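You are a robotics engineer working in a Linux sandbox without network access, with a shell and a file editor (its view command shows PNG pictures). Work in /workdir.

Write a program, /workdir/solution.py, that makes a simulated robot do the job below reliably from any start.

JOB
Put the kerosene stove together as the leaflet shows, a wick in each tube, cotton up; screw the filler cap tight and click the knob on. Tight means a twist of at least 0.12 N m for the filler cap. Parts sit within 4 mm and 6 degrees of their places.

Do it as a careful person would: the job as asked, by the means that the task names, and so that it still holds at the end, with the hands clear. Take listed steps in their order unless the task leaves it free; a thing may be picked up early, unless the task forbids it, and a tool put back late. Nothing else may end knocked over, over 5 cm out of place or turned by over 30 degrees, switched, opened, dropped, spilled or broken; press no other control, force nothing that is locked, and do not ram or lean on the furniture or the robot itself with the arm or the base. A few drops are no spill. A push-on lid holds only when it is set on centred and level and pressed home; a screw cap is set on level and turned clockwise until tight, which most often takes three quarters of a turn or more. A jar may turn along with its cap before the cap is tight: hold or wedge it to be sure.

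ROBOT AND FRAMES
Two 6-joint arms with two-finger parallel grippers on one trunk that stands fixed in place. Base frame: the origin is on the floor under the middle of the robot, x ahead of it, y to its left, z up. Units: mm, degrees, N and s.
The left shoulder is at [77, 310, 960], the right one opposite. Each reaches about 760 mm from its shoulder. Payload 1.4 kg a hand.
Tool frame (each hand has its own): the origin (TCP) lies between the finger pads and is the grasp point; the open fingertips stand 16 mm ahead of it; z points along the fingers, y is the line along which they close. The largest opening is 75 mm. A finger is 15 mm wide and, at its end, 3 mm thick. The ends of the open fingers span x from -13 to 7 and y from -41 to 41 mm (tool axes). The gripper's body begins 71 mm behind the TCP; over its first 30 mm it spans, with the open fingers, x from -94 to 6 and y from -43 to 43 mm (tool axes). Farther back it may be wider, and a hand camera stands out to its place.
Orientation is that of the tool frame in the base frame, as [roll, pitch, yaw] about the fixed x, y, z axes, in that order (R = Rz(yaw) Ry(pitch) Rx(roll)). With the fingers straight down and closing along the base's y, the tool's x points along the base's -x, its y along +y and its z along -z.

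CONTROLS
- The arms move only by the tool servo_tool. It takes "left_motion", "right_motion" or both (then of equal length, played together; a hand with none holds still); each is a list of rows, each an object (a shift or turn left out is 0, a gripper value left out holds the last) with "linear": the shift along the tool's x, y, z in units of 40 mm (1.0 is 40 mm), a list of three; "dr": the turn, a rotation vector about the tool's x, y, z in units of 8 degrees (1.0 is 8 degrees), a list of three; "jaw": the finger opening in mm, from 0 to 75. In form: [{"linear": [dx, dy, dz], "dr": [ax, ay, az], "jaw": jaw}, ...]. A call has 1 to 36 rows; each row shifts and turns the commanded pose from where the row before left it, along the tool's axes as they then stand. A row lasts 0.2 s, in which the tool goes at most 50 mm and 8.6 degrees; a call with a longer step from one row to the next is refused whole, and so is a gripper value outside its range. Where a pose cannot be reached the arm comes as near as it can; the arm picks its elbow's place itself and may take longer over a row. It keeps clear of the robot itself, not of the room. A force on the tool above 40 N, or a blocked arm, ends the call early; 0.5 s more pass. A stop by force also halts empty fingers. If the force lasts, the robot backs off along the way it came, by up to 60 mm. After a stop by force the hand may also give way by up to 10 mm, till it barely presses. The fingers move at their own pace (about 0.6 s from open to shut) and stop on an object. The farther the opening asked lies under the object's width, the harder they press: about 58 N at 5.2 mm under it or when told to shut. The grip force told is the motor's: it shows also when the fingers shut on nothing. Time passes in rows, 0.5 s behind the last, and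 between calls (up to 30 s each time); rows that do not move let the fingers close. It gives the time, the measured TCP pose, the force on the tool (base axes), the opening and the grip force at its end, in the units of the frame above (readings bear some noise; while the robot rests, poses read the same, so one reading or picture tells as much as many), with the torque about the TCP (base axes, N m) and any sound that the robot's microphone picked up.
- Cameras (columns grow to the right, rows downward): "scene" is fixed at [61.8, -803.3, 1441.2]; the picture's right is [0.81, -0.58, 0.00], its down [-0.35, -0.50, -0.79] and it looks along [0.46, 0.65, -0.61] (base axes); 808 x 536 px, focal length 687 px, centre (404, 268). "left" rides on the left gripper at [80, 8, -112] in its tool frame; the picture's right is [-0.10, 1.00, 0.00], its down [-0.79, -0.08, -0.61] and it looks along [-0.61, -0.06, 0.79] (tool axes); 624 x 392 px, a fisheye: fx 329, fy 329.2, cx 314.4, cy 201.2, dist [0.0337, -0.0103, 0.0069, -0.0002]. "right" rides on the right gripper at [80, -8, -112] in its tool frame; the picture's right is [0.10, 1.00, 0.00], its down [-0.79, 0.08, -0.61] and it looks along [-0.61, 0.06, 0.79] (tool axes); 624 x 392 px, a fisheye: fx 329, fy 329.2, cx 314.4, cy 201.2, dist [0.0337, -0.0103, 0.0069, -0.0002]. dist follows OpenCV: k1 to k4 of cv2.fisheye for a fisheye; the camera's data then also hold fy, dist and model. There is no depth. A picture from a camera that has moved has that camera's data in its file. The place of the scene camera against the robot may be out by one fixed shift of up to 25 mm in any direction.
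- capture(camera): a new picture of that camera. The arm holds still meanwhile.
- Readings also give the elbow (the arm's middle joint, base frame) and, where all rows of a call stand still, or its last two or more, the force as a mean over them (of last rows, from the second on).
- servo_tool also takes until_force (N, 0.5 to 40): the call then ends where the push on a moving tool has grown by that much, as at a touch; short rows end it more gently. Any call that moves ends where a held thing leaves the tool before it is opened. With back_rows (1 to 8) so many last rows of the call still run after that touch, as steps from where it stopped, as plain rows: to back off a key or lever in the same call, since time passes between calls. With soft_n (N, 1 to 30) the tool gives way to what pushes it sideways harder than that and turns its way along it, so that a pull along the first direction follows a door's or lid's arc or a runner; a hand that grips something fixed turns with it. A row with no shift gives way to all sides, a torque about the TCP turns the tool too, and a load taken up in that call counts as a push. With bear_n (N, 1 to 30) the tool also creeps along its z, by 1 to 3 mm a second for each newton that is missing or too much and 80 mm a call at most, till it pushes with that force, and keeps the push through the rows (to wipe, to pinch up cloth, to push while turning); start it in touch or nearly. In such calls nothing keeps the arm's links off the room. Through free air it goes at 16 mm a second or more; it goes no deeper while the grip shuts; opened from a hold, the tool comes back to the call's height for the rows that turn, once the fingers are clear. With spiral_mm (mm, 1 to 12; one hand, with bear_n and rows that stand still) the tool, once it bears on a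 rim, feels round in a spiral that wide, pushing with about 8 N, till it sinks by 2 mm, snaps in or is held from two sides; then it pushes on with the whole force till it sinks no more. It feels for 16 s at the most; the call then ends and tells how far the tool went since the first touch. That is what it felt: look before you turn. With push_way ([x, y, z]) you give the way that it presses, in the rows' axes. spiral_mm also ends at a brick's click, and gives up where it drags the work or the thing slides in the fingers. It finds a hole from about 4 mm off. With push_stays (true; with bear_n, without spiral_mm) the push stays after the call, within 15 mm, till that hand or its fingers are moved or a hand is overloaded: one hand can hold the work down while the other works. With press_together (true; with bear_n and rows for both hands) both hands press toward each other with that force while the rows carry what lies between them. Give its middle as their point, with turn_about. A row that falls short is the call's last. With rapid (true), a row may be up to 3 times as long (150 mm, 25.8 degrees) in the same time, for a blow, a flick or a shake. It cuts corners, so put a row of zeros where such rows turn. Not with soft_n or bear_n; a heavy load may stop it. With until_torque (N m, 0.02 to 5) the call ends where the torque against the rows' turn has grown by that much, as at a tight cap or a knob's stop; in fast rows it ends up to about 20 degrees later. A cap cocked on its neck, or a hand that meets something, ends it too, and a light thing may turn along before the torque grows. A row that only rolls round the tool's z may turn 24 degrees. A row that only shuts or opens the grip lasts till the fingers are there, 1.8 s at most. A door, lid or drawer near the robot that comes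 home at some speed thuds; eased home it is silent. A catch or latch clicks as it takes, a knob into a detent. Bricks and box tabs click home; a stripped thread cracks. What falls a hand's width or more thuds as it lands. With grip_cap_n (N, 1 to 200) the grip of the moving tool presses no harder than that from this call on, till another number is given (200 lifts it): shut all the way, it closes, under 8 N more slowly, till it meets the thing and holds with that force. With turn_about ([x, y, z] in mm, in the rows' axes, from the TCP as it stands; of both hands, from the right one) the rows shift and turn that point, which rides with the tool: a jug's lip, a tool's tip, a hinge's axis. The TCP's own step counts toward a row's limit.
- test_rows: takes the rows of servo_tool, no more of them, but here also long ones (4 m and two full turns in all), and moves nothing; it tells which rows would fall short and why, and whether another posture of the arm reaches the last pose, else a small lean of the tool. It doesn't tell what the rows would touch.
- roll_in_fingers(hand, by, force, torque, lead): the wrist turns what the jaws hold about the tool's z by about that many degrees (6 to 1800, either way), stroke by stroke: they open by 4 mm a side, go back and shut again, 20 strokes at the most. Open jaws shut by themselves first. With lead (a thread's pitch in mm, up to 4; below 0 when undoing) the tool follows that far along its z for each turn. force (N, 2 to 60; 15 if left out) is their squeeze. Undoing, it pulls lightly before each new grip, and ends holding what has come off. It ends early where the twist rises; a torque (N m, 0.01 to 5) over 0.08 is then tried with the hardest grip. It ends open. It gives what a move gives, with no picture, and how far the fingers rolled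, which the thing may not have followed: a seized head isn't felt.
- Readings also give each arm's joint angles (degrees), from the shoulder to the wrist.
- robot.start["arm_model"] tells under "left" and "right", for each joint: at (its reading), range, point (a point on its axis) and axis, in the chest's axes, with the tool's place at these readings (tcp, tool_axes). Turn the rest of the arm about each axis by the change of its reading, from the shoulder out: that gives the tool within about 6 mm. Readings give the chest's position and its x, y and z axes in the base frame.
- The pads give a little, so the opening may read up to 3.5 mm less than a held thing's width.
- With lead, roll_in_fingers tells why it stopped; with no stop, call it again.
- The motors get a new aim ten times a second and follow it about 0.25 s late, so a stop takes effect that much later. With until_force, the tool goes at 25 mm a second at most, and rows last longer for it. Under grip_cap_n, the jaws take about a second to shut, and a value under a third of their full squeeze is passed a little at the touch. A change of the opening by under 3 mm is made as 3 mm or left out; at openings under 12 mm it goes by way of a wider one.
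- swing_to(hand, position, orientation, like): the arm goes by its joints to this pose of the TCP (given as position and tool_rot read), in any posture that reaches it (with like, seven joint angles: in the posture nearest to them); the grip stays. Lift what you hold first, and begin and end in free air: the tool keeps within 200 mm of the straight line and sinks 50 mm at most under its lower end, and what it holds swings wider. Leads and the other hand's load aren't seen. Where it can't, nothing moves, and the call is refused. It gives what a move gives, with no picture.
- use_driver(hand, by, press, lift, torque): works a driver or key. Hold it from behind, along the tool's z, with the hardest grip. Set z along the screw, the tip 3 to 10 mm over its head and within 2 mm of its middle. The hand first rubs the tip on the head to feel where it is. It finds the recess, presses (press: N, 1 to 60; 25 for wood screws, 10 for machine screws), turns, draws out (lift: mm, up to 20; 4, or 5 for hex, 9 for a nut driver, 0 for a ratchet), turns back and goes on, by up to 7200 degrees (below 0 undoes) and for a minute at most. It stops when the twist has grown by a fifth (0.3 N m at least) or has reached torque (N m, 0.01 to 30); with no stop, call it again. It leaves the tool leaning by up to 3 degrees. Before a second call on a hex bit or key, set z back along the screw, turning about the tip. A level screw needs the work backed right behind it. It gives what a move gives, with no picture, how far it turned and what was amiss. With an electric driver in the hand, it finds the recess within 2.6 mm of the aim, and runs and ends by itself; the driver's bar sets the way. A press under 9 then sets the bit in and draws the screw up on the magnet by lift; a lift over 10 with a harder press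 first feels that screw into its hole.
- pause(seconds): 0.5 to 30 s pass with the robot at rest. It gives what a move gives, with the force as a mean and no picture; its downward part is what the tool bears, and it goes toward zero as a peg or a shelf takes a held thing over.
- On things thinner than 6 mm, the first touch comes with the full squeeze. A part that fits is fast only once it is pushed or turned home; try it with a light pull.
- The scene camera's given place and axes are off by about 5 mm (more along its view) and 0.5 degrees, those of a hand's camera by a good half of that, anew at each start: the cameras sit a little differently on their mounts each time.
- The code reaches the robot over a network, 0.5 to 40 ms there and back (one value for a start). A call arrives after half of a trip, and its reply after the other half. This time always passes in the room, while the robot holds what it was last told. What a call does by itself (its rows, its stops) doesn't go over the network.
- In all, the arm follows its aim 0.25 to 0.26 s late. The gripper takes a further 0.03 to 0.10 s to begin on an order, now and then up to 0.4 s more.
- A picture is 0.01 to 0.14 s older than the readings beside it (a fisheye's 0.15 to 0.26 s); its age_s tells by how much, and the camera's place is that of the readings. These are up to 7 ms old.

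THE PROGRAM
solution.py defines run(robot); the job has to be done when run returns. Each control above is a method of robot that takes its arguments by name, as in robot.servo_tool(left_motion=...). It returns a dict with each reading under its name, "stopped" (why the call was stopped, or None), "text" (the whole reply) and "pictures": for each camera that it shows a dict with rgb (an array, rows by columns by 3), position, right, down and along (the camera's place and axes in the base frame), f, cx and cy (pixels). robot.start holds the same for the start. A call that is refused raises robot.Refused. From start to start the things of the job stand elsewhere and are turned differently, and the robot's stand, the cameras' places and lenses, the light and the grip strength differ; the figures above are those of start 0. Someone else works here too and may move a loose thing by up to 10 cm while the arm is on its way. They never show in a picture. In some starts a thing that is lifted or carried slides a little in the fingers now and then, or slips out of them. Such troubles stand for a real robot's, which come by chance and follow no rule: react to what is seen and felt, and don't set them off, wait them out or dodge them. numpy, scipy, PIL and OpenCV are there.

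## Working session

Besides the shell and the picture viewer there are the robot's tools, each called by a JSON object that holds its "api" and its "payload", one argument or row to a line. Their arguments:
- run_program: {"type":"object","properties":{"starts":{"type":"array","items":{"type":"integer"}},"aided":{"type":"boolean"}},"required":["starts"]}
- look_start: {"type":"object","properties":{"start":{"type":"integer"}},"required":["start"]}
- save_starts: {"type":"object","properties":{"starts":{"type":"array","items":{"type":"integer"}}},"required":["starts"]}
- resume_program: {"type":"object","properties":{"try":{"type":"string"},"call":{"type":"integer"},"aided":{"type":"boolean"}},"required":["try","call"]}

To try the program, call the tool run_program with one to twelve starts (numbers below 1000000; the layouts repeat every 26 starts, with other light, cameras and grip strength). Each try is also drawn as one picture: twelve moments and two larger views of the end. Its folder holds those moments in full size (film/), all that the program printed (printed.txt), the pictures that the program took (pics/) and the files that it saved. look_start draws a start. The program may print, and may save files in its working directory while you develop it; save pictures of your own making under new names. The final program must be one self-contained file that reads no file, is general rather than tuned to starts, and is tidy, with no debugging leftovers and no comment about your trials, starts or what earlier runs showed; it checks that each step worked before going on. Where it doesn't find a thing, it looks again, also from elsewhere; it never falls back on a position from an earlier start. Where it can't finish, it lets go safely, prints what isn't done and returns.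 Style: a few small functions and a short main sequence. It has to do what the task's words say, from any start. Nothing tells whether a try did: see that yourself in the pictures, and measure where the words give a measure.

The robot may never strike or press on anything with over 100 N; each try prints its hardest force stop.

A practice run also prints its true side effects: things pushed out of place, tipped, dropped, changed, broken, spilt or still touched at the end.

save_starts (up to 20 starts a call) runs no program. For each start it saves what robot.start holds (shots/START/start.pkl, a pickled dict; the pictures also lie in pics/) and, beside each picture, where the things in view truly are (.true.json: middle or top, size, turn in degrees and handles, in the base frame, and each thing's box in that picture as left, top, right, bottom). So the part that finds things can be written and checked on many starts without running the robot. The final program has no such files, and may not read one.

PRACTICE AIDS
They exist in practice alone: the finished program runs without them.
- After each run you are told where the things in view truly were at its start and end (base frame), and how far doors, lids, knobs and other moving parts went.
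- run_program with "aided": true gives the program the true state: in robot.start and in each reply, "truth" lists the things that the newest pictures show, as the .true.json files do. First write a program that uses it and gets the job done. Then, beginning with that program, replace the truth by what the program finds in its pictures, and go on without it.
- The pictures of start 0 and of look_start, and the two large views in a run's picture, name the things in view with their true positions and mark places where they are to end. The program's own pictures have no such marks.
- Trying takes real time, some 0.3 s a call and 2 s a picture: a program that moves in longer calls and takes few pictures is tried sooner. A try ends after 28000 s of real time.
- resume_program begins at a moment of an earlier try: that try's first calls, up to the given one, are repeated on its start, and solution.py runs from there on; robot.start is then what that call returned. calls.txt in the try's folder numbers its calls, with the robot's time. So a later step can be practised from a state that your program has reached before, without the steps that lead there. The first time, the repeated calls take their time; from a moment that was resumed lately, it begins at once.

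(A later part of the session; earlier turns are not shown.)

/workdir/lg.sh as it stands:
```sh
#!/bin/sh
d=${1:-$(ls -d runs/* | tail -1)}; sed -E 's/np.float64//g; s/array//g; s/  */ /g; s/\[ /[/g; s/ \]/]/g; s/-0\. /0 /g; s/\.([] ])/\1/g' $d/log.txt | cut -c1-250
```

```bash
cd /workdir && cat src/e_arm.py; cat x12.py; cat xrun.py
```

```text
# ---------------------------------------------------------------- arms

LINKS = ((0, 0, 0), (20, 0, 0), (0, 0, 264), (245, 0, 60), (74, 0, 0), (0, 0, 0))
AXES = np.array([Z, Y, Y, Y, Z, X])
FLANGE = frame((166.4, 0, -44), 90 * Y)
LIMITS = np.array([(-140, -88, -66, -88, -88, -118), (140, 118, 85, 88, 88, 118)])
LEVERS = np.array([7, 7, 6, 4, 3, 2])  # mm that the hand moves for a degree of each joint
STIFFNESS = np.array([80, 80, 80, 10, 10, 10]) * 1000 * RAD  # N mm a degree
FRICTION = .28  # degrees by which a joint trails its command
SAG = np.array([[8], [1.5]])  # the most that a command is shifted and turned to make up for a miss
SHAKE = FRICTION * np.array([2, -2, 1.7, -1.7, 1.4, -1.4, 1, -1, .6, -.6, 0])
PARKED = 35, -15, 5, 82, 0, 0
WAVES = 30
PAD = 7  # the pads' middle lies this far ahead of the TCP
OPEN = 75
FAR = 50.
FINGER_SKIN = bunches(np.r_[FINGERS[1].skin(9), [p for p in FINGERS[1].skin(4) if p[2] > -8]]).reshape(-1, 3)


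class Arm:
    """One arm with its gripper and camera. Its joints' errors are learnt from the pictures."""

    def __init__(self, robot, world, side):
        self.robot, self.world, self.side = robot, world, side
        model = robot.start['arm_model'][side]['point']
        self.root = frame(np.add(robot.start['chest position'], (*model[0][:2], model[1][2])))
        self.waves, self.phases = world.rng.normal(0, 1 / 55, (6, WAVES)), world.rng.uniform(0, 7, WAVES)
        self.slot = world.reserve(np.tile(np.r_[.15, 1.3, np.full(WAVES, .7 * np.sqrt(2 / WAVES))], 6))
        self.camera = Thing(world, CAMERA, None, self, (1.5, 1.5, 3, .2, .2, .2))
        self.fingers = [Thing(world, FINGERS[k], None, self) for k in (1, -1)]
        self.limbs = [Thing(world, shape, None, world.stand) for shape in LIMBS]
        self.body = [self.camera, *self.fingers, *self.limbs, Thing(world, HAND, frame(), self)]
        for thing in self.body:
            thing.berth = 15
        self.read(robot.start)
        self.order, self.jaw, self.load, self.sag = self.reading, OPEN, None, np.zeros((2, 3))
        data = robot.start['pictures'][side]
        mount = frame(data['position'])
        mount[:3, :3] = np.c_[data['right'], data['down'], data['along']]
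        self.camera.pose = twist(untwist(inv(self.reading) @ mount))
        self.skin = bunches(np.r_[HAND.skin(12), apply(self.camera.pose, CAMERA.skin(10))])
        world.mover = self

    def other(self):
        return self.world.arms[self is self.world.arms[0]]

    def read(self, reply):
        turn = Rotation.from_euler('xyz', reply[self.side + '_tool_rot'], degrees=True)
        self.reading = frame(reply[self.side + '_position'], turn.as_rotvec(degrees=True))
        self.reply, self.width, self.joints = reply, reply[self.side + '_gripper_width'], self.solve(self.reading)
        self.fingers[0].pose, self.fingers[1].pose = frame(np.outer((.5, -.5), self.width * Y))
        for limb, joint, slant in zip(self.limbs, self.chain(self.joints)[1:], (0, np.arctan2(245, 60) / RAD, 90, 0)):
            limb.pose = joint @ spin(Y, slant)

    def chain(self, joints):
        """Frames of the six joints and of the tool, in the robot's frame."""
        frames = [self.root]
        for link, axis, angle in zip(LINKS, AXES, np.moveaxis(joints, -1, 0)):
            frames.append(frames[-1] @ frame(link, np.multiply.outer(angle, axis)))
        return np.array(np.broadcast_arrays(*frames[1:], frames[-1] @ FLANGE))

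    def solve(self, pose):
        """Joint angles for poses in the robot's frame; out of reach, the elbow comes out straight."""
        wrist = inv(self.root) @ pose @ inv(FLANGE)
        x, y, z = np.moveaxis(wrist[..., :3, 3], -1, 0)
        swing = np.arctan2(y, x) / RAD
        m = spin(Z, -swing) @ wrist
        dip = np.arctan2(-m[..., 2, 0], m[..., 0, 0])
        out, up = np.hypot(x, y) - 74 * np.cos(dip) - 20, z + 74 * np.sin(dip)
        upper, fore = 264, np.hypot(245, 60)
        bend = np.arccos(np.clip((out ** 2 + up ** 2 - upper ** 2 - fore ** 2) / (2 * upper * fore), -1, 1))
        lift = np.arctan2(out, up) - np.arctan2(fore * np.sin(bend), upper + fore * np.cos(bend))
        elbow = bend - np.arctan2(245, 60)
        return np.stack([swing * RAD, lift, elbow, dip - lift - elbow, np.arcsin(np.clip(m[..., 1, 0], -1, 1)),
                         np.arctan2(-m[..., 1, 2], m[..., 1, 1])], -1) / RAD

    def error_terms(self, joints):
        """Each joint's error is a passing part, a fixed one and smooth waves over the posture."""
        waves = np.cos(joints @ self.waves + self.phases)
        return np.concatenate([np.ones(waves.shape[:-1] + (2,)), waves], -1)

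    def error(self, joints, change=None):
        weights = self.world.state[self.slot] + (0 if change is None else change[self.slot])
        return self.error_terms(joints) @ weights.reshape(6, -1).T

    def frames(self, joints, change=None):
        """Where the joints and the tool truly are in the world at these readings."""
        return self.world.stand.place(change) @ self.chain(joints + self.error(joints, change))

    def place(self, change=None):
        return self.frames(self.joints, change)[-1]

    def gain(self):
        rows = self.world.stand.gain()
        moves = np.array([adjoint(f)[:, 3:] @ axis for f, axis in zip(self.frames(self.joints), AXES)])
        rows[:, self.slot] = np.kron(moves.T, self.error_terms(self.joints))
        return rows

    def joints_for(self, pose):
        """The joint readings at which the tool truly has these poses in the world."""
        true = self.solve(inv(self.world.stand.pose) @ pose)
        return true - self.error(true - self.error(true))

    def slack(self, joints):
        return np.minimum(joints - LIMITS[0], LIMITS[1] - joints).min(-1)

    def clearance(self, joints, jaw, load=None, skip=(), easy=()):
        """The least gap around the arm, its hand and the bunched points of a load, at each posture."""
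        frames = self.frames(joints)
        links = [frames[k, :, :3, 3] * (1 - t) + frames[k + 1, :, :3, 3] * t
                 for k, count in ((2, BUNCH - 5), (3, 4)) for t in np.linspace(0, 1, count)]
        points = [np.stack(links, 1), apply(frames[4], 65 * Z[None]), apply(frames[-1], self.skin.reshape(-1, 3))]
        points += [apply(frames[-1] @ frame(np.multiply.outer(jaw / 2, side * Y)), FINGER_SKIN * (1, side, 1))
                   for side in (1, -1)]
        points += [] if load is None else [apply(frames[-1], load.reshape(-1, 3))]
        points = np.concatenate(points, 1).reshape(len(joints), -1, BUNCH, 3)
        radii = np.r_[42, [1] * len(self.skin), [0] * (points.shape[1] - len(self.skin) - 1)]
        return self.world.clearance(points, radii, [*self.body, self.load, *skip], easy)

    def bend(self, joints, push=0):
        """How far the command must lead the soft joints to bear the load and to press straight down."""
        frames = self.chain(joints)
        axes, origins = np.einsum('j...ik,jk->...ji', frames[:-1, ..., :3, :3], AXES), frames[:-1, ..., :3, 3]
        forces = [(PAD * Z, -push)]
        if self.load:
            forces.append((apply(self.load.pose, self.load.shape.middle)[0], self.load.weight))
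        return sum((np.cross(apply(frames[-1], at[None]) - np.moveaxis(origins, 0, -2), Z) * axes).sum(-1)
                   * np.asarray(force)[..., None] for at, force in forces) / STIFFNESS

    def send(self, joints, rest=2, **options):
        """Commands postures, one a row."""
        poses = self.chain(np.reshape(joints, (-1, 6)))[-1]
        poses = [self.order, *poses @ twist((self.sag @ poses[:, :3, :3]).reshape(-1, 6))]
        steps = [untwist(inv(a) @ b) for a, b in zip(poses, poses[1:])]
        steps = [row for step in steps for row in split(step)] + [np.zeros(6)] * rest
        rows = [{'linear': (s[:3] / 40).tolist(), 'dr': (s[3:] / 8).tolist(), 'jaw': float(self.jaw)} for s in steps]
        for k in range(0, len(rows), 36):
            before = self.joints
            self.read(self.robot.servo_tool(**{self.side + '_motion': rows[k:k + 36]}, **options))
            self.drift(abs(self.joints - before))
            self.world.clicked |= any(sound in self.reply['text'] for sound in ('snap', 'click'))
            if self.reply['stopped'] or 'short by' in self.reply['text']:
                self.order, self.sag = self.reading, 0 * self.sag
                raise Trouble(f'the {self.side} arm was stopped: {self.reply["stopped"] or "out of reach"}')
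        self.order = poses[-1]

    def drift(self, travel):
        """Lets the passing part of each joint's error fade and be renewed as the joints move."""
        world, k = self.world, np.arange(self.slot.start, self.slot.stop, WAVES + 2)
        keep = np.exp(-.03 - travel / 3 - travel.sum() / 100)
        world.state[k] *= keep
        world.cov[k] *= keep[:, None]
        world.cov[:, k] *= keep
        world.cov[k, k] += .15 ** 2 * (1 - keep ** 2)

    def route(self, goal, margin=18):
        """A chain of postures to the goal that keeps clear of everything, by two random trees that meet."""
        ends, rng = np.array([self.joints, goal]), self.world.rng
        load = self.load and bunches(apply(self.load.pose, self.load.shape.skin(8)))
        room = self.clearance(ends, self.jaw, load) - 1.5

        def clear(a, b):
            joints = np.linspace(a, b, int(norm((b - a) * LEVERS) / 12) + 2)
            need = np.minimum(margin, (room + .05 * norm((joints[:, None] - ends) * LEVERS, axis=2)).min(1))
            return all((self.clearance(joints[k], self.jaw, load) >= need[k]).all()
                       for k in (np.s_[::-5], np.s_[:]))
        trees = [[ends[0]]], [[ends[1]]]
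        for k in range(2000):
            own, other = trees[k % 2], trees[1 - k % 2]
            branch, size = own[rng.integers(len(own))], rng.uniform(.3, 1) * min(120 + 3 * k, 200)
            if k:
                pose = self.chain(branch[-1] + (other[0][0] - branch[-1]) * rng.uniform(0, .8) ** 3)[-1]
                node = self.solve(frame(rng.normal((-.2, 0, .8), .2 + min(k, 80) / 200) * size) @ pose
                                  @ frame(turn=rng.normal(0, min(k, 80) / 1000, 3) * size))
                if self.slack(node) < 2 or not clear(branch[-1], node):
                    continue
                branch = branch + [node]
                own.append(branch)
            rest = min(other, key=lambda way: norm((way[-1] - branch[-1]) * LEVERS))
            if clear(branch[-1], rest[-1]):
                nodes = (branch + rest[::-1])[::1 - k % 2 * 2]
                for i in range(len(nodes)):
                    del nodes[i + 1:next((j for j in range(len(nodes) - 1, i + 1, -1) if clear(nodes[i], nodes[j])), 0)]
                return nodes
        raise Trouble(f'no clear way for the {self.side} arm')

    def travel(self, pose):
        """Goes to a pose round everything that is known, easing at each corner of the way."""
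        corners, joints, self.world.mover = self.route(self.joints_for(pose)), [], self
        for a, b in zip(corners, corners[1:]):
            ends = self.chain(np.linspace(a, b, 9))[-1]
            steps = np.abs([untwist(inv(p) @ q) for p, q in zip(ends, ends[1:])])
            n = int(12 * max(norm(steps[:, :3], axis=1).max() / (22 if self.load else 38),
                             norm(steps[:, 3:], axis=1).max() / 7)) + 1
            t = np.arange(1, n + 1)[:, None] / n
            joints += [*a + (b - a) * t * t * (3 - 2 * t)]
        self.glide(np.array(joints))

    def glide(self, joints, push=0, **options):
        """Runs through postures, allowing for the joints' give and friction."""
        way = np.tanh(np.diff(joints, axis=0, prepend=[self.joints]) / .03)
        self.send(joints + self.bend(joints, push) + FRICTION * way, **options)

    def slide(self, pose, speed=10, **options):
        """Goes straight to a nearby pose."""
        step = untwist(inv(self.place()) @ pose)
        n = int(max(norm(step[:3]) / speed, norm(step[3:]) / 5)) + 1
        self.glide(self.joints_for(self.place() @ twist(np.arange(1, n + 1)[:, None] / n * step)), **options)

    def settle(self, pose, within=.8):
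        """Shakes the joints through their friction onto a pose that is already near."""
        goal = self.joints_for(pose)
        for k in range(4):
            if norm((self.place() - pose)[:3, 3] * (1, 1, .3)) < within:
                break
            miss = untwist(inv(self.reading) @ self.chain(goal)[-1]).reshape(2, 3) @ self.reading[:3, :3].T
            self.sag = np.clip(self.sag + .5 * (k > 0) * miss, -SAG, SAG)
            self.send(goal + self.bend(goal) + np.outer(SHAKE, np.sign(goal - self.joints)))

    def grip(self, jaw, force=200):
        self.jaw = jaw
        self.send([], rest=6, grip_cap_n=force)

    def pose_at(self, posture):
        """The tool's pose for a posture of the left arm, which the right one mirrors."""
        return self.frames(np.multiply(posture, (np.sign(self.root[1, 3]), 1, 1, 1, 1, 1)))[-1]

    def park(self):
        if norm((self.place() - self.pose_at(PARKED))[:3, 3]) > 40:
            self.travel(self.pose_at(PARKED))

    def look(self):
        return Picture(self.robot.capture(camera=self.side)['pictures'][self.side], self.camera)

    def glance(self):
        """Takes a picture, and learns from it where the hand and the stove are."""
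        world, picture = self.world, self.look()
        world.stove.loosen((.2, .2, 0, 0, 0, .1))
        world.see([picture], world.landmarks, (8, 8, 0, 0, 0, 4))
        return picture


def split(step):
    """A step as equal rows that are short enough for the servo."""
    n = int(max(norm(step[:3]) / 48, norm(step[3:]) / 8.3)) + 1
    ends = twist(np.arange(n + 1)[:, None] / n * step)
    return [untwist(inv(a) @ b) for a, b in zip(ends, ends[1:])]


def body(robot):
    world = World(); world.stand.put(frame((-450, 0, -752)))
    world.arms = [Arm(robot, world, side) for side in ('left', 'right')]
    cap, knob, wicks, *rest = stove_parts(world); rng = np.random.default_rng(int(robot.start['left_position'][1]))
    find_stove(world)
    for wick, cup in zip(wicks, CUPS): wick.put(frame((*cup, 0)), .3)
    adopt([cap, knob, *rest]); find(world, [cap, knob, *rest])
    for w in wicks[1:7]:
        arm, pose, goal, final = plan(world, w); w.put(pose, unsure(w, pose, 2)); pick(arm, w)
        arm.slide(frame((*polar(rng.uniform(3, 14), rng.uniform(0, 360)), -5)) @ arm.place() @ spin(Y, rng.uniform(-7, 7)))
        arm.grip(30); arm.load = None; w.lose(); arm.send([], rest=8); arm.park()
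        try: install(world, w); log('RESULT ok')
        except Trouble as e: log('RESULT', e); retreat(world)
    retreat(world)
run = guarded(body)
ATTEMPTS = 4
traced('tighten', lambda r, w, c: f'{c.pose[:3, 3]} {untwist(w.stove.place())}'); traced('press', lambda *a: 'ok'); traced('retreat')
_glide = Arm.glide
def glide_(a, joints, push=0, **k):
    _glide(a, joints, push, **k)
    if np.any(push): _out.write(f' [{a.reply[a.side + "_wrist_torque"][2]}]' if np.all(np.equal(push, 2)) else f' F{a.reply[a.side + "_force"][2]}z{a.place()[2, 3]:.0f}')
Arm.glide = glide_
run = guarded(run)
```

```bash
cd /workdir && for s in 131 136 140; do echo == $s; ./lg.sh runs/034_start$s | grep 'find_wick\|RESULT\|PRINT\|< plan\|> plan\|Error' | cut -c1-130 | head -60; done
```

```text
== 131
> plan c6 wick 2
< plan 7.6s right pick(yaw 70 lean 30) place(yaw 20 lean 30) pad [0 0 42] w 9.0+16 final True [37.2 -16 75.5]
> find_wick c21 wick 2
< find_wick 22.5s [-115.1 40.4 5] [0 1 0] true[-44.5 28.1 21] t0/90
> plan c28 wick 2
< plan 4.7s none
> plan c28 filler cap wick 2
< plan 18.3s right pick(yaw 55 lean 0) place(yaw -18 lean 0) pad [0 0 12] w 29.0+16 final False [-130.5 -155.7 0]
> plan c54 wick 2
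< plan 3.4s none
> plan c54 knob wick 2
< plan 11.2s right pick(yaw 84 lean 20) place(yaw -5 lean 20) pad [0 -3 14] w 28.0+16 final False [-103.2 -380 11.3]
> plan c81 wick 2
< plan 3.2s none
> plan c81 flame spreader wick 2
< plan 3.0s right pick(yaw 55 lean 5) place(yaw 81 lean 5) pad [-0.3 0 29] w 12.6+16 final False [-93.2 -220.6 0]
> plan c103 wick 2
< plan 4.0s none
> plan c103 filler cap wick 2
< plan 19.3s right pick(yaw -28 lean 0) place(yaw 51 lean 0) pad [0 0 12] w 29.0+16 final False [-185.8 -153 0]
> plan c121 wick 2
< plan 3.4s none
> plan c121 filler cap wick 2
< plan 18.5s right pick(yaw 51 lean 0) place(yaw 59 lean 0) pad [0 0 12] w 29.0+16 final False [-178.1 -148.9 0]
> plan c145 wick 2
< plan 5.1s none
> plan c145 filler cap wick 2
< plan 17.3s right pick(yaw 59 lean 0) place(yaw 52 lean 0) pad [0 0 12] w 29.0+16 final False [-187.9 -155.1 0]
> plan c164 wick 2
< plan 3.6s none
> plan c164 filler cap wick 2
< plan 14.9s right pick(yaw 52 lean 0) place(yaw -19 lean 0) pad [0 0 12] w 29.0+16 final False [-161 -152.5 0]
> plan c186 wick 2
< plan 2.9s none
> plan c186 filler cap wick 2
< plan 18.7s right pick(yaw -19 lean 0) place(yaw 93 lean 0) pad [0 0 12] w 29.0+16 final False [-172.7 -142.1 0]
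> plan c206 wick 2
< plan 4.0s none
> plan c206 filler cap wick 2
< plan 27.5s right pick(yaw 43 lean 10) place(yaw 43 lean 10) pad [-0.5 0 15] w 29.0+16 final False [-175.4 -142.4 0]
> plan c231 wick 2
< plan 3.3s none
> plan c231 filler cap wick 2
< plan 17.1s right pick(yaw 63 lean 0) place(yaw 53 lean 0) pad [0 0 12] w 29.0+16 final False [-186.8 -162.8 0]
> plan c256 wick 2
< plan 4.0s none
> plan c256 filler cap wick 2
< plan 14.5s right pick(yaw 53 lean 0) place(yaw 2 lean 0) pad [0 0 12] w 29.0+16 final False [-167.2 -166.8 0]
> plan c279 wick 2
< plan 3.4s none
> plan c279 filler cap wick 2
< plan 20.6s right pick(yaw 2 lean 0) place(yaw 34 lean 0) pad [0 0 12] w 29.0+16 final False [-195.4 -144.3 0]
> plan c295 wick 2
< plan 3.5s none
> plan c295 filler cap wick 2
< plan 17.9s right pick(yaw 34 lean 0) place(yaw 11 lean 0) pad [0 0 12] w 29.0+16 final False [-176.3 -170.3 0]
> plan c313 wick 2
< plan 3.6s none
> plan c313 filler cap wick 2
< plan 19.2s right pick(yaw 11 lean 0) place(yaw 60 lean 0) pad [0 0 12] w 29.0+16 final False [-183.3 -154.7 0]
== 136
> plan c6 wick 2
< plan 7.9s right pick(yaw 70 lean 25) place(yaw 20 lean 25) pad [0 0 42] w 9.0+16 final True [36.9 -15.8 75.5]
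> find_wick c23 wick 2
< find_wick 20.6s [-144.1 143.9 5] [0.3 1 0] true[4.1 0.1 -0] t90/90
> plan c30 wick 2
< plan 5.7s none
> plan c30 filler cap wick 2
< plan 16.9s right pick(yaw 31 lean -5) place(yaw 52 lean -5) pad [0 0 12] w 29.0+16 final False [-173.2 -251.9 0]
> plan c58 wick 2
< plan 7.0s none
> plan c58 pan support wick 2
< plan 0.9s left pick(yaw -35 lean 5) place(yaw -16 lean 5) pad [-43.3 -25 16] w 3.5+16 final False [-19.2 302.1 0]
> plan c79 wick 2
< plan 4.4s none
> plan c79 pan support wick 2
< plan 1.4s none
PRINT no grip for the wick 2; trying again
> plan c84 wick 2
< plan 4.1s none
> plan c84 pan support wick 2
< plan 1.3s none
PRINT no grip for the wick 2; trying again
> plan c88 wick 2
< plan 4.1s none
> plan c88 pan support wick 2
< plan 0.8s left pick(yaw 44 lean 5) place(yaw -4 lean 5) pad [0 -50 16] w 3.5+16 final False [-21.8 294.5 0]
> plan c116 wick 2
< plan 3.9s none
> plan c116 pan support wick 2
< plan 1.4s left pick(yaw -4 lean 5) place(yaw -28 lean 5) pad [0 -50 16] w 3.5+8 final False [12.4 304.3 0]
> plan c139 wick 2
< plan 4.7s none
> plan c139 pan support wick 2
< plan 1.4s none
PRINT no grip for the wick 2; trying again
> plan c144 wick 2
< plan 5.0s none
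> plan c144 pan support wick 2
< plan 1.5s none
PRINT no grip for the wick 2; trying again
RESULT gave up on the wick 2
> plan c148 wick 3
< plan 5.9s right pick(yaw 80 lean 20) place(yaw 40 lean 20) pad [0 0 42] w 9.0+16 final True [15.4 36.5 75.5]
> find_wick c167 wick 3
< find_wick 25.0s [-184.6 171.6 5] [0 1 0] true[17.6 -13.6 11] t61/90
> plan c175 wick 3
< plan 20.9s right pick(yaw 90 lean 10) place(yaw -74 lean 10) pad [-8 0 39.5] w 9.0+8 final False [-177.5 -343.8 5]
PRINT the wick 3 is not where it was; trying again
> find_wick c185 wick 3
< find_wick 19.2s [-119.9 8 5] [-0.3 -1 0] true[-39.7 60.7 21] t0/90
> plan c192 wick 3
< plan 5.8s none
> plan c192 knob wick 3
< plan 14.4s right pick(yaw 95 lean 44) place(yaw -112 lean -45) pad [2.1 0 19.1] w 21.5+16 final False [-152.8 -394 0]
PRINT the right arm was stopped: out of reach; trying again
> plan c222 wick 3
< plan 5.1s none
> plan c222 wick 2 wick 3
< plan 4.2s none
PRINT no grip for the wick 3; trying again
== 140
> plan c6 wick 2
< plan 6.3s right pick(yaw -0 lean 35) place(yaw 20 lean 35) pad [0 0 42] w 9.0+16 final True [37.1 -16.1 75.5]
> find_wick c24 wick 2
< find_wick 21.7s [-123.5 28.4 5] [-0.5 -0.9 0] true[-35.9 40.4 21] t0/90
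> plan c31 wick 2
< plan 2.2s none
> plan c31 filler cap wick 2
< plan 12.4s right pick(yaw 16 lean 10) place(yaw -11 lean 10) pad [-0.5 0 15] w 29.0+16 final False [-48.5 -199.2 0]
> plan c56 wick 2
< plan 1.6s none
> plan c56 pan support wick 2
< plan 0.8s left pick(yaw -30 lean 20) place(yaw 13 lean 20) pad [0 -50 16] w 3.5+8 final False [-13.6 274.1 0]
> plan c79 wick 2
< plan 1.4s none
> plan c79 knob wick 2
< plan 9.0s right pick(yaw -0 lean 39) place(yaw -131 lean -50) pad [2.3 0 18.9] w 21.5+16 final False [-122.7 -381.8 0]
> plan c109 wick 2
< plan 1.3s none
> plan c109 flame spreader wick 2
< plan 5.2s right pick(yaw -0 lean 5) place(yaw 1 lean 5) pad [-0.3 0 29] w 12.6+16 final False [-157.9 -160.7 0]
> plan c133 wick 2
< plan 1.3s none
> plan c133 flame spreader wick 2
< plan 5.4s right pick(yaw 1 lean 5) place(yaw 0 lean 5) pad [-0.3 0 29] w 12.6+16 final False [-162.7 -178.4 0]
> plan c158 wick 2
< plan 1.6s none
> plan c158 pan support wick 2
< plan 0.8s left pick(yaw -47 lean 15) place(yaw -33 lean 15) pad [-43.3 -25 16] w 3.5+8 final False [-20 269.9 0]
PRINT the pan support is not where it was; trying again
> plan c167 wick 2
< plan 1.3s none
> plan c167 flame spreader wick 2
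< plan 4.7s right pick(yaw 0 lean 5) place(yaw -1 lean 5) pad [-0.3 0 29] w 12.6+16 final False [-162.6 -169.5 0]
> plan c185 wick 2
< plan 1.3s none
> plan c185 flame spreader wick 2
< plan 6.9s right pick(yaw -1 lean 5) place(yaw 0 lean 5) pad [-0.3 0 29] w 12.6+16 final False [-147.9 -182.3 0]
> plan c211 wick 2
< plan 1.4s none
> plan c211 flame spreader wick 2
< plan 6.2s right pick(yaw 0 lean 5) place(yaw -1 lean 5) pad [-0.3 0 29] w 12.6+16 final False [-155.4 -173.1 0]
> plan c236 wick 2
< plan 1.4s none
> plan c236 flame spreader wick 2
< plan 5.5s right pick(yaw -1 lean 5) place(yaw 2 lean 5) pad [-0.3 0 29] w 12.6+16 final False [-154.5 -174.1 0]
> plan c256 wick 2
< plan 1.3s none
> plan c256 flame spreader wick 2
< plan 5.0s right pick(yaw 2 lean 5) place(yaw 0 lean 5) pad [-0.3 0 29] w 12.6+16 final False [-150.6 -176.7 0]
> plan c280 wick 2
< plan 1.3s none
> plan c280 flame spreader wick 2
< plan 4.9s right pick(yaw 0 lean 5) place(yaw 2 lean 5) pad [-0.3 0 29] w 12.6+16 final False [-152 -181.6 0]
> plan c300 wick 2
< plan 1.7s none
> plan c300 flame spreader wick 2
< plan 5.8s right pick(yaw 2 lean 5) place(yaw 4 lean 5) pad [-0.3 0 29] w 12.6+16 final False [-154.7 -170.9 0]
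> plan c320 wick 2
< plan 1.7s none
> plan c320 flame spreader wick 2
```

```bash
cd /workdir && cat rp.py t48.py ed.py; cat xlog.py | cut -c1-220
```

```text
"""offline replay of logged pictures: scene(run, n) -> picture, world, parts"""
from core import *
import pickle, glob, json, sys, time
from tools import sheet
exec(open('dev.py').read())
np.set_printoptions(precision=2, suppress=True, linewidth=170)
class R_: start = pickle.load(open('shots/0/start.pkl', 'rb'))
_L = {}
def files(run): return sorted(glob.glob(f'runs/{run}/pics/*_*t.png'), key=lambda f: int(f.split('/')[-1].split('_')[0]))
def logs(run):
    if run not in _L: _L[run] = {d['n']: d for d in pickle.load(open(f'runs/{run}/log.pkl', 'rb'))}
    return _L[run]
def raw(run, n):
    f = files(run)[n + 1]; d = json.load(open(f[:-3] + 'json')); d['rgb'] = np.ascontiguousarray(cv2.imread(f)[..., ::-1]); return d, f.split('_')[-1][:-4]
class Fixed(Arm):
    def place(s, change=None): return s.at if change is None else s.at @ twist(change[s.free])
    def gain(s):
        rows = np.zeros((6, len(s.world.state))); rows[:, s.free] = adjoint(s.at); return rows
def scene(run, n, keep=True):
    d = dict(logs(run)[n]); d['rgb'] = raw(run, n)[0]['rgb']
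    w = World(); w.stand.put(frame((-450, 0, -752))); a = Fixed(R_, w, d['h']); a.at = d['tool']; a.free = w.reserve((.4, .4, .4, .1, .1, .1)); w.arms = [a]
    a.camera.put(inv(d['tool']) @ d['cam'], 0, a); [l.put(None) for l in a.limbs]; w.stand.pose = None
    a.width = d['jaw']; a.fingers[0].pose, a.fingers[1].pose = frame(np.outer((.5, -.5), a.width * Y))
    w.stove.put(d['things']['stove']); c, k, ws, *rest = stove_parts(w); P = {p.name.split()[0] if p not in ws else p.name: p for p in (c, k, *ws, *rest)}
    for p in P.values():
        if p.name in d['things'] and keep: p.put(d['things'][p.name])
    return Picture(d, a.camera), w, P
def origin_of(run):
    return np.array([float(x) for x in open(f'runs/{run}/log.txt').readline().strip()[3:].split(']')[0].split()])
def truth(run, n, key):
    return [(np.array(t['centre']) - origin_of(run), t['tilt'], t['yaw']) for t in logs(run)[n]['truth'] if key in t['name']]
from t47 import *
def unexplained(picture):
    """Strength and doubled direction of the edges that no known thing accounts for."""
    world = picture.camera.world
    coarse = grid(*[np.arange(.5, n, 2) for n in picture.rgb.shape[:2]])[:, ::-1]
    paint = cast(world.view(picture.camera), picture.rays(coarse))[1].reshape(picture.rgb.shape[0] // 2, -1)
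    free = np.max([cv2.erode(np.float32(paint == PAINT[name]), None) for name in ('board', 'wood')], 0)
    free = cv2.resize(free, picture.rgb.shape[1::-1])
    down, right = np.gradient(cv2.GaussianBlur(picture.hue[..., 2], (0, 0), .8))
    slope = right + 1j * down
    edge = free * slope ** 2 / (abs(slope) ** 2 + EPS ** 2)
    return np.float32(np.dstack([edge.real, edge.imag, free]))
def rods(pics, poses):
    tot = 0
    for picture in pics:
        layers = unexplained(picture)
        axis = apply(inv(picture.camera.place()) @ poses, np.outer(np.linspace(3, 49, 8), Z))
        px = picture.project(axis); n = unit(px[:, -1] - px[:, 0])[:, ::-1] * (1, -1)
        w = 4.3 * picture.focal[0] / norm(axis, axis=2, keepdims=True) * n[:, None]
        d2 = np.c_[n[:, 0] ** 2 - n[:, 1] ** 2, 2 * n[:, 0] * n[:, 1]][:, None]
        fl = []
        for s in (-1, 1):
            v = sample(layers, px + s * w); v = v * picture.holds(px)[..., None]
            fl.append(((v[..., :2] * d2).sum(2) + HID * (1 - v[..., 2])).mean(1))
        tot = tot + np.min(fl, 0) + .5 * np.max(fl, 0)
    return tot / len(pics)
EPS, HID = float(sys.argv[1]), float(sys.argv[2])
C = list(cases()); ims=[]
for (run, n, key, spot), (_, m, _, _) in zip(C[::2], C[1::2]):
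    A = [setup(run, k, key, spot) for k in (n, m)]; pics = [a[0] for a in A]; T = A[1][3]; t0 = time.time()
    spots = spot + grid(*[np.arange(-110, 111, 2.5)] * 2, [0])
    kinds = [frame(), frame(14 * Z), *spin(Z, np.arange(0, 180, 12)) @ lying(WICK)]
    S = np.array([rods(pics, frame(spots) @ k) for k in kinds]); S[1, norm(spots[:, None, :2] - CUPS, axis=2).min(1) > 11] = 0
    k, j = np.unravel_index(S.argmax(), S.shape); P = frame(spots[j]) @ kinds[k]; mid = apply(P, WICK.middle)[0]
    far = S[:, norm(spots - spots[j], axis=1) > 30].max()
    e = min(T, key=lambda t: norm(t[0] - mid), default=None)
    print(run[-3:], n, f'{S.max():.2f} next {far:.2f}', mid.round(), f't{tilt_of(P):.0f} y{np.arctan2(P[1,2],P[0,2])/RAD:.0f}', 'true', *e, 'OK' if norm(e[0] - mid) < 8 else 'BAD', f'{time.time()-t0:.0f}s', flush=True)
import glob
def path(f): return f if '.' in f else glob.glob(f'/workdir/src/{f}*')[0]
def sub(f, *pairs):
    f = path(f); s = open(f).read()
    for a, b in zip(pairs[::2], pairs[1::2]):
        assert a in s, (f, a)
        s = s.replace(a, b)
    open(f, 'w').write(s)
def between(f, a, b, new):
    f = path(f); s = open(f).read(); i = s.index(a); j = s.index(b, i) if b else len(s)
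    open(f, 'w').write(s[:i] + new + s[j:])

# ================= development logging
import pickle, time, builtins, functools, traceback
np.set_printoptions(precision=1, suppress=True, linewidth=200)
_out = open('log.txt', 'w'); _t0 = time.time()
def log(*a): builtins.print(*a, file=_out, flush=True)
def print(*a): builtins.print(*a); log('PRINT', *a)
class G_: robot = None; world = None; pic = None; cs = []; n = 0; S = None; LOG = []
def notes(r): return [l for l in r['text'].split('\n') if not l.startswith(('left_', 'right_', 'chest', 'clock')) and 'joints allow' not in l]
class Spy:
    def __init__(s, robot): s.r = robot; s.start = robot.start; s.truth = robot.start.get('truth'); s.n = 0; s.last = None; s.Refused = robot.Refused; G_.robot = s
    def capture(s, camera):
        c = s.r.capture(camera=camera); s.n += 1; s.truth = c.get('truth'); s.last = dict(c['pictures'][camera]); return c
    def __getattr__(s, k):
        def f(**kw):
            s.n += 1; r = getattr(s.r, k)(**kw)
            if r.get('stopped') or notes(r): log('   NOTE call', s.n, r['stopped'], notes(r), *([r['left_joint angles'], r['right_joint angles']] if r['stopped'] else []))
            return r
        return f
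def nm(t): return getattr(t, 'name', None) or {id(STOVE): 'stove', id(BOARD): 'board', id(RACK): 'rack'}.get(id(t.shape), 'finger')
def flush_pic():
    if G_.old:
        n, cs = G_.prev
        cs = cs + G_.old; cv2.imwrite(f'o{n:03d}.jpg', overlay(cs[0], 2, None, cs[1:]), [1, 70])
    if G_.cs: cv2.imwrite(f'o{G_.n:03d}.jpg', overlay(G_.cs[0], 2, None, G_.cs[1:]), [1, 70])
    G_.prev = G_.n, G_.cs; G_.cs = []; G_.old = []
G_.old = []
_look = Arm.look
def look_(a):
    flush_pic(); p = _look(a); G_.n += 1; G_.pic = p; G_.world = a.world; G_.fresh = a; return p
Arm.look = look_
def terr(part):
    if not G_.robot.truth or not hasattr(part, 'name') or G_.S is None: return ''
    key = part.name.split()[-1] if not part.name.startswith('wick') else 'wick'
    key = {'sleeve': part.name.split()[0]}.get(key, key)
    m = part.middle(); m = apply(inv(part.world.stove.place()), m)[0] if norm(m[:2]) < 135 else m
    c = [(np.array(t['centre']) - G_.S - m, t['tilt']) for t in G_.robot.truth if key in t['name']]
    if not c: return ''
    e, t = min(c, key=lambda c: norm(c[0])); return f'true{e} t{t}/{tilt_of(part.place()):.0f}'
_see = World.see; _match = World.match
def match_(w, *a, **k):
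    c = _match(w, *a, **k); G_.ms.append(c); return c
G_.ms = []; World.match = match_
def see_(w, ps, things, *a, **k):
    G_.ms = []; pb = things[0].pose; arm = ps[0].camera.carrier; ab = arm.place(); qs = _see(w, ps, things, *a, **k)
    cs = [[m for m in G_.ms if m.quality == q][-1] for q in qs]; G_.cs += [c for c in cs if c.picture is G_.pic]; c = cs[0]
    for o in cs:
        if o.picture is not G_.pic: G_.old.append(o)
    if things[0] is w.stove:
        d = G_.robot.last; d.update(h=arm.side, jaw=arm.width, truth=G_.robot.truth, tool=arm.place(), cam=arm.camera.place(), n=G_.n, things={nm(t): t.place() for t in w.found() if hasattr(t, 'name') or t is w.stove}); 
        if qs[0] < .5 or c is not G_.ms[0]: log(f'    p{G_.n} c{G_.robot.n} {arm.side} stove', *[f'{m.quality:.2f}' for m in G_.ms], untwist(inv(ab) @ arm.place()), untwist(w.stove.place()))
    else: log(f'    p{G_.n} c{G_.robot.n} {"".join(p.camera.carrier.side[0] for p in ps)} {nm(things[0])}', *[f'{m.quality:.2f}' + '*' * (m in cs and len(G_.ms) > len(ps)) for m in G_.ms], 'd', untwist(inv(pb) @ things[0
    return qs
World.see = see_; KEEP = True
def traced(name, show=lambda r, *a: ''):
    f = globals()[name]
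    def g(*a, **k):
        t = time.time(); log(f'> {name} c{G_.robot.n}', *[nm(x) for x in a if isinstance(x, Thing)], *[x.side for x in a if isinstance(x, Arm)])
        r = f(*a, **k); s = show(r, *a)
        if not isinstance(s, str) or s: log(f'< {name} {time.time() - t:.1f}s', s)
        return r
    globals()[name] = g
def lean_of(T): return f'(yaw {np.arctan2(-T[0,1],T[1,1])/RAD:.0f} lean {np.arctan2(-T[2,0],-T[2,2])/RAD:.0f})'
traced('plan', lambda r, w, p, *a: 'none' if not r else f'{r[0].side} pick{lean_of(r[1] @ p.grip)} place{lean_of(r[2] @ p.grip)} pad {(p.grip @ frame(PAD * Z))[:3, 3]} w {p.width}+{p.play} final {r[3]} {r[2][:3, 3]}')
traced('pick', lambda r, arm, *a: f'width {arm.width} force {arm.reply[arm.side + "_finger_force"]}')
traced('insert', lambda r, arm, part: f'eyes {len(r)} {lean_of(arm.place())} at {untwist(inv(part.base.place() @ part.seat) @ part.place())} sag {arm.sag.ravel()}')
traced('seated', lambda r, e, part: f'{r} {untwist(inv(part.seat) @ part.pose)}')
traced('find_wick', lambda r, w, p: 'none' if p.pose is None else f'{p.middle()} {p.pose[:3, 2]} {terr(p)}'); traced('set_down'); traced('survey', lambda r, w, ps, sp: ' '.join(p.name.split()[0] + ('-' if p.pose is None 
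_identify = identify
def identify(picture, part, least):
    v = _identify(picture, part, least)
    if part.pose is not None:
        G_.cs.append(_match(part.world, picture, [part]))
        log(f'    p{G_.n} identify {part.name} {v:.2f}', part.middle(), terr(part))
    return v
def state(a, tag=''):
    r = a.reply
    log(f'  [{tag}] c{a.robot.n} p', a.place()[:3, 3], 'lead', a.solve(a.order) - a.joints, 'F', r[a.side + '_force'], 'T', r[a.side + '_wrist_torque'], 'w', a.width, r[a.side + '_finger_force'])
def origin(robot):
    wk = [t['centre'] for t in robot.start.get('truth') or () if t['name'] == 'stove wick']
    if wk: G_.S = np.array([wk[0][0] + 160, min(x[1] for x in wk) - 69, 752.]); log('S', G_.S, len(wk))
def guarded(body):
    def run(robot):
        origin(robot)
        try: body(Spy(robot))
        except Exception: log(traceback.format_exc()); raise
        finally: flush_pic(); pickle.dump(G_.LOG, open('log.pkl', 'wb')); log(f'END {time.time() - _t0:.0f}s cpu {time.process_time():.0f}s calls {G_.robot.n} pics {G_.n}')
    return run
def adopt(parts):
    for t in G_.robot.truth or ():
        for part in parts:
            key = {'sleeve': part.name.split()[0]}.get(part.name.split()[-1], part.name.split()[-1])
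            if key in t['name'] and part.pose is None:
                part.put(frame(np.array(t['centre']) - G_.S, (t['yaw'] + 90 * (key == 'support')) * Z) @ spin(Y, t['tilt']) @ frame(-part.shape.middle), (1, 1, 0, 0, 0, 0))
```

```bash
cd /workdir && cat src/a_math.py src/c_see.py
```

```text
"""Assembles the kerosene stove: knob, filler cap, wicks, sleeves, spreader, shield, pan support.

Lengths are in mm and angles in degrees. The world frame lies on the work board under the stove.
"""
from functools import partial
from itertools import product

import cv2
import numpy as np
from numpy.linalg import inv, norm
from scipy.sparse.csgraph import dijkstra
from scipy.spatial import ConvexHull
from scipy.spatial.transform import Rotation

X, Y, Z = np.eye(3)
RAD = np.pi / 180
BUNCH = 16


class Trouble(Exception):
    """A step did not go as it should."""


# ---------------------------------------------------------------- geometry

def frame(shift=(0, 0, 0), turn=(0, 0, 0)):
    """Rigid transforms from shifts and rotation vectors, which broadcast."""
    shift, turn = np.broadcast_arrays(np.asarray(shift, float), np.asarray(turn, float))
    m = np.tile(np.eye(4), shift.shape[:-1] + (1, 1))
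    m[..., :3, :3] = Rotation.from_rotvec(turn.reshape(-1, 3) * RAD).as_matrix().reshape(m[..., :3, :3].shape)
    m[..., :3, 3] = shift
    return m


def spin(axis, angle):
    return frame(turn=np.multiply.outer(angle, axis))


def twist(v):
    return frame(v[..., :3], v[..., 3:])


def untwist(m):
    return np.r_[m[:3, 3], Rotation.from_matrix(m[:3, :3]).as_rotvec(degrees=True)]


def adjoint(m):
    """Carries a twist from frame m to the frame that m is given in."""
    r = m[:3, :3]
    return np.block([[r, np.cross(m[:3, 3], r.T).T * RAD], [0 * r, r]])


def apply(m, points):
    return points @ np.swapaxes(m[..., :3, :3], -1, -2) + m[..., None, :3, 3]


def unit(v):
    return v / (norm(v, axis=-1, keepdims=True) + 1e-12)


def polar(radius, angle):
    return radius * np.cos(angle * RAD), radius * np.sin(angle * RAD)


def grid(*axes):
    return np.stack(np.meshgrid(*axes, indexing='ij'), -1).reshape(-1, len(axes)).astype(float)


def bunches(points):
    """Points in bunches of near neighbours, each led by its most central one."""
    if len(points) <= BUNCH:
        return np.resize(points[norm(points - points.mean(0), axis=1).argsort()], (1, BUNCH, 3))
    points, half = points[points[:, np.ptp(points, axis=0).argmax()].argsort()], -len(points) // (2 * BUNCH) * -BUNCH
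    return np.r_[bunches(points[:half]), bunches(points[half:])]


def pointing(place, yaw, pitch):
    """Tool pose: fingers down, leant away from the camera's side by pitch, then turned by yaw."""
    return frame(place) @ spin(Z, yaw) @ spin(Y, 180 - np.asarray(pitch, float))


def raised(pose, height):
    return frame(np.multiply.outer(height, Z)) @ pose


def tilt_of(pose):
    return np.arccos(np.clip(pose[..., 2, 2], -1, 1)) / RAD


# ---------------------------------------------------------------- pictures

class Picture:
    """A picture from a hand's fisheye camera."""

    def __init__(self, data, camera):
        self.camera = camera
        self.rgb = data['rgb'].astype(np.float32)
        red, green, blue = np.log(self.rgb + 8).transpose(2, 0, 1)
        self.hue = np.dstack([green - red, (red + green) / 2 - blue, (red + green + blue) / 3])
        strokes = np.uint8([np.eye(11), np.eye(11)[::-1], np.eye(11)[[5] * 11], np.eye(11)[[5] * 11].T])
        around = np.min([cv2.morphologyEx(green, cv2.MORPH_CLOSE, stroke) for stroke in strokes], 0)
        self.looks = np.dstack([self.hue, cv2.GaussianBlur(np.float32(around - green > .25), (0, 0), 5)])
        self.focal, self.centre = np.array([data['f'], data['fy']]), np.array([data['cx'], data['cy']])
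        self.lens = np.r_[data['dist'][::-1], 1]

    def project(self, points):
        r = norm(points[..., :2], axis=-1, keepdims=True) + 1e-9
        angle = np.arctan2(r, points[..., 2:])
        return self.centre + self.focal * points[..., :2] / r * angle * np.polyval(self.lens, angle ** 2)

    def rays(self, pixels):
        xy = (pixels - self.centre) / self.focal
        angle = bent = norm(xy, axis=-1, keepdims=True) + 1e-9
        for _ in range(5):
            angle = bent / np.polyval(self.lens, angle ** 2)
        return np.concatenate([xy / bent * np.sin(angle), np.cos(angle)], -1)

    def holds(self, pixels):
        half = np.array(self.rgb.shape[1::-1]) / 2
        return (abs(pixels - half) < half - 4).all(-1)


def sample(image, pixels):
    flat = np.float32(pixels).reshape(-1, 2)
    rows = np.resize(flat, (len(flat) // 1024 + 1, 1024, 2))
    values = cv2.remap(image, rows, None, cv2.INTER_LINEAR, borderMode=cv2.BORDER_REPLICATE)
    return values.reshape(-1, image.shape[2])[:len(flat)].reshape(*pixels.shape[:-1], image.shape[2])


def likeness(looks, paint):
    """The log-likelihood that a paint shows this hue and this density of dark dots."""
    misses = 4 * np.log1p(((looks[..., :3] - HUE[paint]) / HUE_SPREAD[paint]) ** 2 / 7) + np.log(HUE_SPREAD[paint])
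    return (paint == PAINT['dotted']) * np.minimum(200 * looks[..., 3] - 4, 5) - misses.sum(-1)


def cast(view, rays):
    """Depth and paint along rays, for a view {thing: its pose in the camera's frame}."""
    depth, paint = np.full(len(rays), np.inf), np.zeros(len(rays), int)
    for thing, pose in view.items():
        middle = apply(pose, thing.shape.middle)[0]
        k = np.flatnonzero(middle @ middle - np.maximum(rays @ middle, 0) ** 2 < thing.shape.radius ** 2)
        if len(k):
            d, p = thing.shape.cast(inv(pose)[:3, 3], rays[k] @ pose[:3, :3])
            paint[k], depth[k] = np.where(d < depth[k], p, paint[k]), np.minimum(d, depth[k])
    return depth, paint


class Contour:
    """The visible paint borders of some things, and how they shift when these things move."""

    def __init__(self, picture, view, things, spacing):
        pieces = []
        for k, thing in enumerate(things):
            pose, eye = view[thing], inv(view[thing])[:3, 3]
            own, tangent = thing.shape.outline(eye, .7 * spacing * max(norm(eye), 120) / picture.focal[0])
            moves = np.concatenate([np.broadcast_to(np.eye(3), (len(own), 3, 3)),
                                    np.cross(np.eye(3), own[:, None]) * RAD], 1)
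            pieces.append((np.full(len(own), k), apply(pose, own), tangent @ pose[:3, :3].T, moves @ pose[:3, :3].T))
        owner, points, tangent, moves = map(np.concatenate, zip(*pieces))
        pixels, depth = picture.project(points), norm(points, axis=1)
        along = picture.project(points + .1 * tangent) - pixels
        normal = unit(along)[:, ::-1] * (1, -1)
        run = np.cumsum(np.minimum(norm(np.diff(pixels, axis=0, prepend=0), axis=1) / spacing, 1)) // 1
        k = np.flatnonzero((points[:, 2] > 10) & picture.holds(pixels) & (np.diff(run, prepend=0) > 0))
        k = k[cast(view, unit(points[k]))[0] > depth[k] - 1]
        beside = np.concatenate([pixels[k] + step * normal[k] for step in (.4, 1.8, -.4, -1.8)])
        a, far_a, b, far_b = cast(view, picture.rays(beside))[1].reshape(4, -1)
        shaded = ((far_a == PAINT['hand']) | (far_b == PAINT['hand'])) & (things[0].shape not in FINGERS.values())
        k, a, b = (values[(a != b) & ~shaded] for values in (k, far_a, far_b))
        self.picture, self.owner, self.pixels, self.normal = picture, owner[k], pixels[k], normal[k]
        self.shift = (picture.project(points[k, None] + .01 * moves[k]) - pixels[k, None]) / .01
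        weight = (HUE[a] - HUE[b]) / (HUE_SPREAD[a] ** 2 + HUE_SPREAD[b] ** 2)
        contrast = (weight * (HUE[a] - HUE[b])).sum(1)
        self.weight, self.clear = weight / (contrast[:, None] + 1e-9), contrast > 1.5

    def search(self, shift, x, rng):
        """Cross-entropy search for the unknowns x, of unit prior, that lay the contour on the picture."""
        k = rng.permutation(np.flatnonzero(self.clear))[:400]
        if len(k) < 8:
            return x
        gain, ways = np.linalg.svd(shift[k].transpose(0, 2, 1).reshape(-1, len(x)), full_matrices=False)[1:]
        ways = ways[:max(1, min(6, (gain > np.sqrt(len(k))).sum()))]
        shift, mean, cov = ways @ shift[k], np.zeros(len(ways)), 1.5 * np.eye(len(ways))
        for blur in (3, 2.6, 2.2, 1.8, 1.4):
            hue = cv2.GaussianBlur(self.picture.hue, (0, 0), blur)
            tries = np.r_[[mean], rng.multivariate_normal(mean, cov, 400)]
            pixels, step = self.pixels[k] + np.einsum('nj,kji->nki', tries, shift), 1.3 * blur * self.normal[k]
            match = ((sample(hue, pixels + step) - sample(hue, pixels - step)) * self.weight[k]).sum(2)
            best = tries[np.argsort(.002 * (tries ** 2).sum(1) - np.clip(match, -.3, .7).mean(1))[:25]]
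            mean, cov = best[:8].mean(0), np.cov(best.T) + .15 * cov
        return x + mean @ ways

    def edges(self, reach):
        """Offsets along each normal, and how much an edge at each looks like the expected one."""
        steps = np.arange(-reach - 3, reach + 3.1, .5)
        pixels = self.pixels[:, None] + steps[:, None] * self.normal[:, None]
        along = self.normal[:, None, ::-1] * (1, -1)
        rgb, hue = (sum(sample(image, pixels + k * along) for k in (-1, 0, 1)) / 3
                    for image in (self.picture.rgb, self.picture.hue))
        slope = norm(rgb[:, 8:-2] + rgb[:, 7:-3] + rgb[:, 6:-4] - rgb[:, 4:-6] - rgb[:, 3:-7] - rgb[:, 2:-8], axis=2)
        low, mid, high = slope[:, :-2], slope[:, 1:-1], slope[:, 2:]
        match = ((hue[:, 11:-1] - hue[:, 1:-11]) * self.weight[:, None]).sum(2)
        match = np.where(self.clear[:, None], np.clip(2 * match - .2, 0, 1), .6)
        offsets = steps[6:-6] + np.clip(.25 * (high - low) / np.maximum(2 * mid - low - high, 1e-6), -1, 1)
        return offsets, ((mid >= low) & (mid > high)) * match * mid ** 2 / (mid ** 2 + 45 ** 2)

    def refine(self, shift, x, reach):
        """Draws the contour onto nearby edges; gives the unknowns x and their covariance.

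        One more unknown allows for glare and blur, which make a thing look stouter or slimmer."""
        offsets, strength = self.edges(reach)
        outward = np.sign(((self.pixels - self.pixels.sum(0) / max(len(offsets), 1)) * self.normal).sum(1))
        gain, x, step = np.c_[(shift * self.normal[:, None]).sum(2), .6 * outward], np.r_[x, 0], np.zeros(len(x) + 1)
        for width in np.linspace(reach / 2, reach / 6 + .35, 5):
            pull = strength * np.exp(-.5 * ((offsets - (gain @ step)[:, None]) / width) ** 2)
            aim, self.found = (pull * offsets).sum(1) / (pull.sum(1) + 1e-9), pull.sum(1) / (pull.sum(1) + .15)
            weight = self.found / (2.25 + width ** 2)
            cov = inv(gain.T @ (gain * weight[:, None]) + np.eye(len(x)))
            step = cov @ (gain.T @ (weight * aim) - x)
        return (x + step)[:-1], cov[:-1, :-1]
```

```bash
cd /workdir && ls runs/034_start131/pics | head -20 | tr '\n' ' '; cat t47.py | head -40; for s in 131 136 140; do ./lg.sh runs/034_start$s | grep  'find_wick' | cut -c1-130 | paste - - | tr -d '\n' | sed 's/> find_wick/\n/g'; echo; done
```

```text
000_left.json 000_left.png 000_right.json 000_right.png 000_scene.json 000_scene.png 002_left.json 002_left.png 005_right.json 005_right.png 006_left.json 006_left.png 007_right.json 007_right.png 011_right.json 011_right.png 015_right.json 015_right.png 018_right.json 018_right.png from rp import *
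import core
def cases():
    for run in ('033_start130','033_start131','033_start136'):
        for l in open(f'runs/{run}/log.txt'):
            if l.startswith('DATA'): yield run,int(l.split()[1]),'wick '+l.split()[3], np.array([float(x) for x in l.split('[')[1].split(']')[0].split()])
def setup(run,n,key,spot):
    pic,w,P=scene(run,n); p=P[key]; p.put(None); p.last=frame(spot+30*Z)
    T=[t for t in truth(run,n,'wick') if norm(t[0][:2]-CUPS,axis=1).min()>4]
    # earlier drops become known things
    final=[t for t in truth(run,max(logs(run)),'wick')]
    k=int(key[-1]); old=[t for t in T if k>1 and any(norm(t[0]-o[0])<3 for o in truth(run,n-3 if n%2 else n-4,'wick') if norm(o[0][:2]-CUPS,axis=1).min()>4 and o[0][2]<41 and (o[0][2]<30 or run!='x')) and norm(t[0][:2]-spot[:2])>28]
    for t,q in zip(old,[P[f'wick {j}'] for j in range(1,k,2)]): q.put(frame(t[0],t[2]*Z)@spin(Y,t[1])@frame(-WICK.middle))
    return pic,w,p,[t for t in T if not any(t is o for o in old)]
if __name__=='__main__':
    for run,n,key,spot in list(cases())[int(sys.argv[1])::2]:
        pic,w,p,T=setup(run,n,key,spot)
        if len(sys.argv)>2: p.rests=(lying(WICK),UPRIGHT)
        t0=time.time(); v=identify(pic,p,.3)
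        if p.pose is None: print(run[-3:],n,'none',T); continue
        e=min(T,key=lambda t:norm(t[0]-p.middle()),default=None)
        print(run[-3:],n,f'{v:.2f}',p.middle().round(),f't{tilt_of(p.pose):.0f} y{np.arctan2(p.pose[1,2],p.pose[0,2])/RAD:.0f}','true',e,'OK' if e and norm(e[0]-p.middle())<8 else 'BAD',f'{time.time()-t0:.0f}s',flush=True)

 c21 wick 2	< find_wick 22.5s [-115.1 40.4 5] [0 1 0] true[-44.5 28.1 21] t0/90
 c468 wick 3	< find_wick 20.0s [-119 161.7 5] [0.9 0.5 0] true[-2 -2.7 -0] t90/90
 c531 wick 4	< find_wick 25.4s [-184.9 222.6 5] [-0.3 1 0] true[7.9 -1.6 -0] t90/90
 c569 wick 4	< find_wick 25.0s [-182.9 216.2 5] [-0.5 0.9 0] true[5.9 4.8 -0] t90/90
 c666 wick 5	< find_wick 20.8s [-147 217.3 5] [-0.3 1 0] true[-6 -10.3 11] t61/90
 c705 wick 6	< find_wick 18.2s [-158 199.7 5] [0.9 -0.5 0] true[2 -1.7 -0] t90/90
 c746 wick 7	< find_wick 18.0s [-181 297.2 25.9] [0 0 1] true[-1 -0.2 0.1] t0/0

 c23 wick 2	< find_wick 20.6s [-144.1 143.9 5] [0.3 1 0] true[4.1 0.1 -0] t90/90
 c167 wick 3	< find_wick 25.0s [-184.6 171.6 5] [0 1 0] true[17.6 -13.6 11] t61/90
 c185 wick 3	< find_wick 19.2s [-119.9 8 5] [-0.3 -1 0] true[-39.7 60.7 21] t0/90
 c258 wick 4	< find_wick 29.4s [-199.4 204 5] [-0.9 0.5 0] true[2.4 -2 -0] t90/90
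 c449 wick 5	< find_wick 17.2s [-181.4 213.9 5] [-0.9 -0.5 0] true[-2.6 -1.9 8] t111/90
 c470 wick 5	< find_wick 27.7s [-185.9 218.8 5] [-0.9 -0.5 0] true[1.9 -6.8 8] t111/90
 c566 wick 6	< find_wick 21.6s [-120.2 248.2 5] [1 -0.3 0] true[1.2 1.8 -0] t90/90
 c669 wick 7	< find_wick 15.2s [-93.7 310.6 5] [0 1 0] true[-69.3 -11.6 21] t11/90

 c24 wick 2	< find_wick 21.7s [-123.5 28.4 5] [-0.5 -0.9 0] true[-35.9 40.4 21] t0/90
 c406 wick 3	< find_wick 19.8s [-113.1 154.1 5] [-0.9 0.5 0] true[-14.9 -0.1 -0] t90/90
 c439 wick 3	< find_wick 20.7s [-96.4 141.9 5] [-0.9 0.5 0] true[-33.6 8.1 -0] t90/90
 c461 wick 3	< find_wick 22.1s [-102.1 146.9 5] [0.7 -0.7 0] true[-27.9 3.1 -0] t90/90
 c488 wick 3	< find_wick 25.8s [-105.4 167.7 5] [0.5 -0.9 0] true[-24.6 -17.7 -0] t90/90
```

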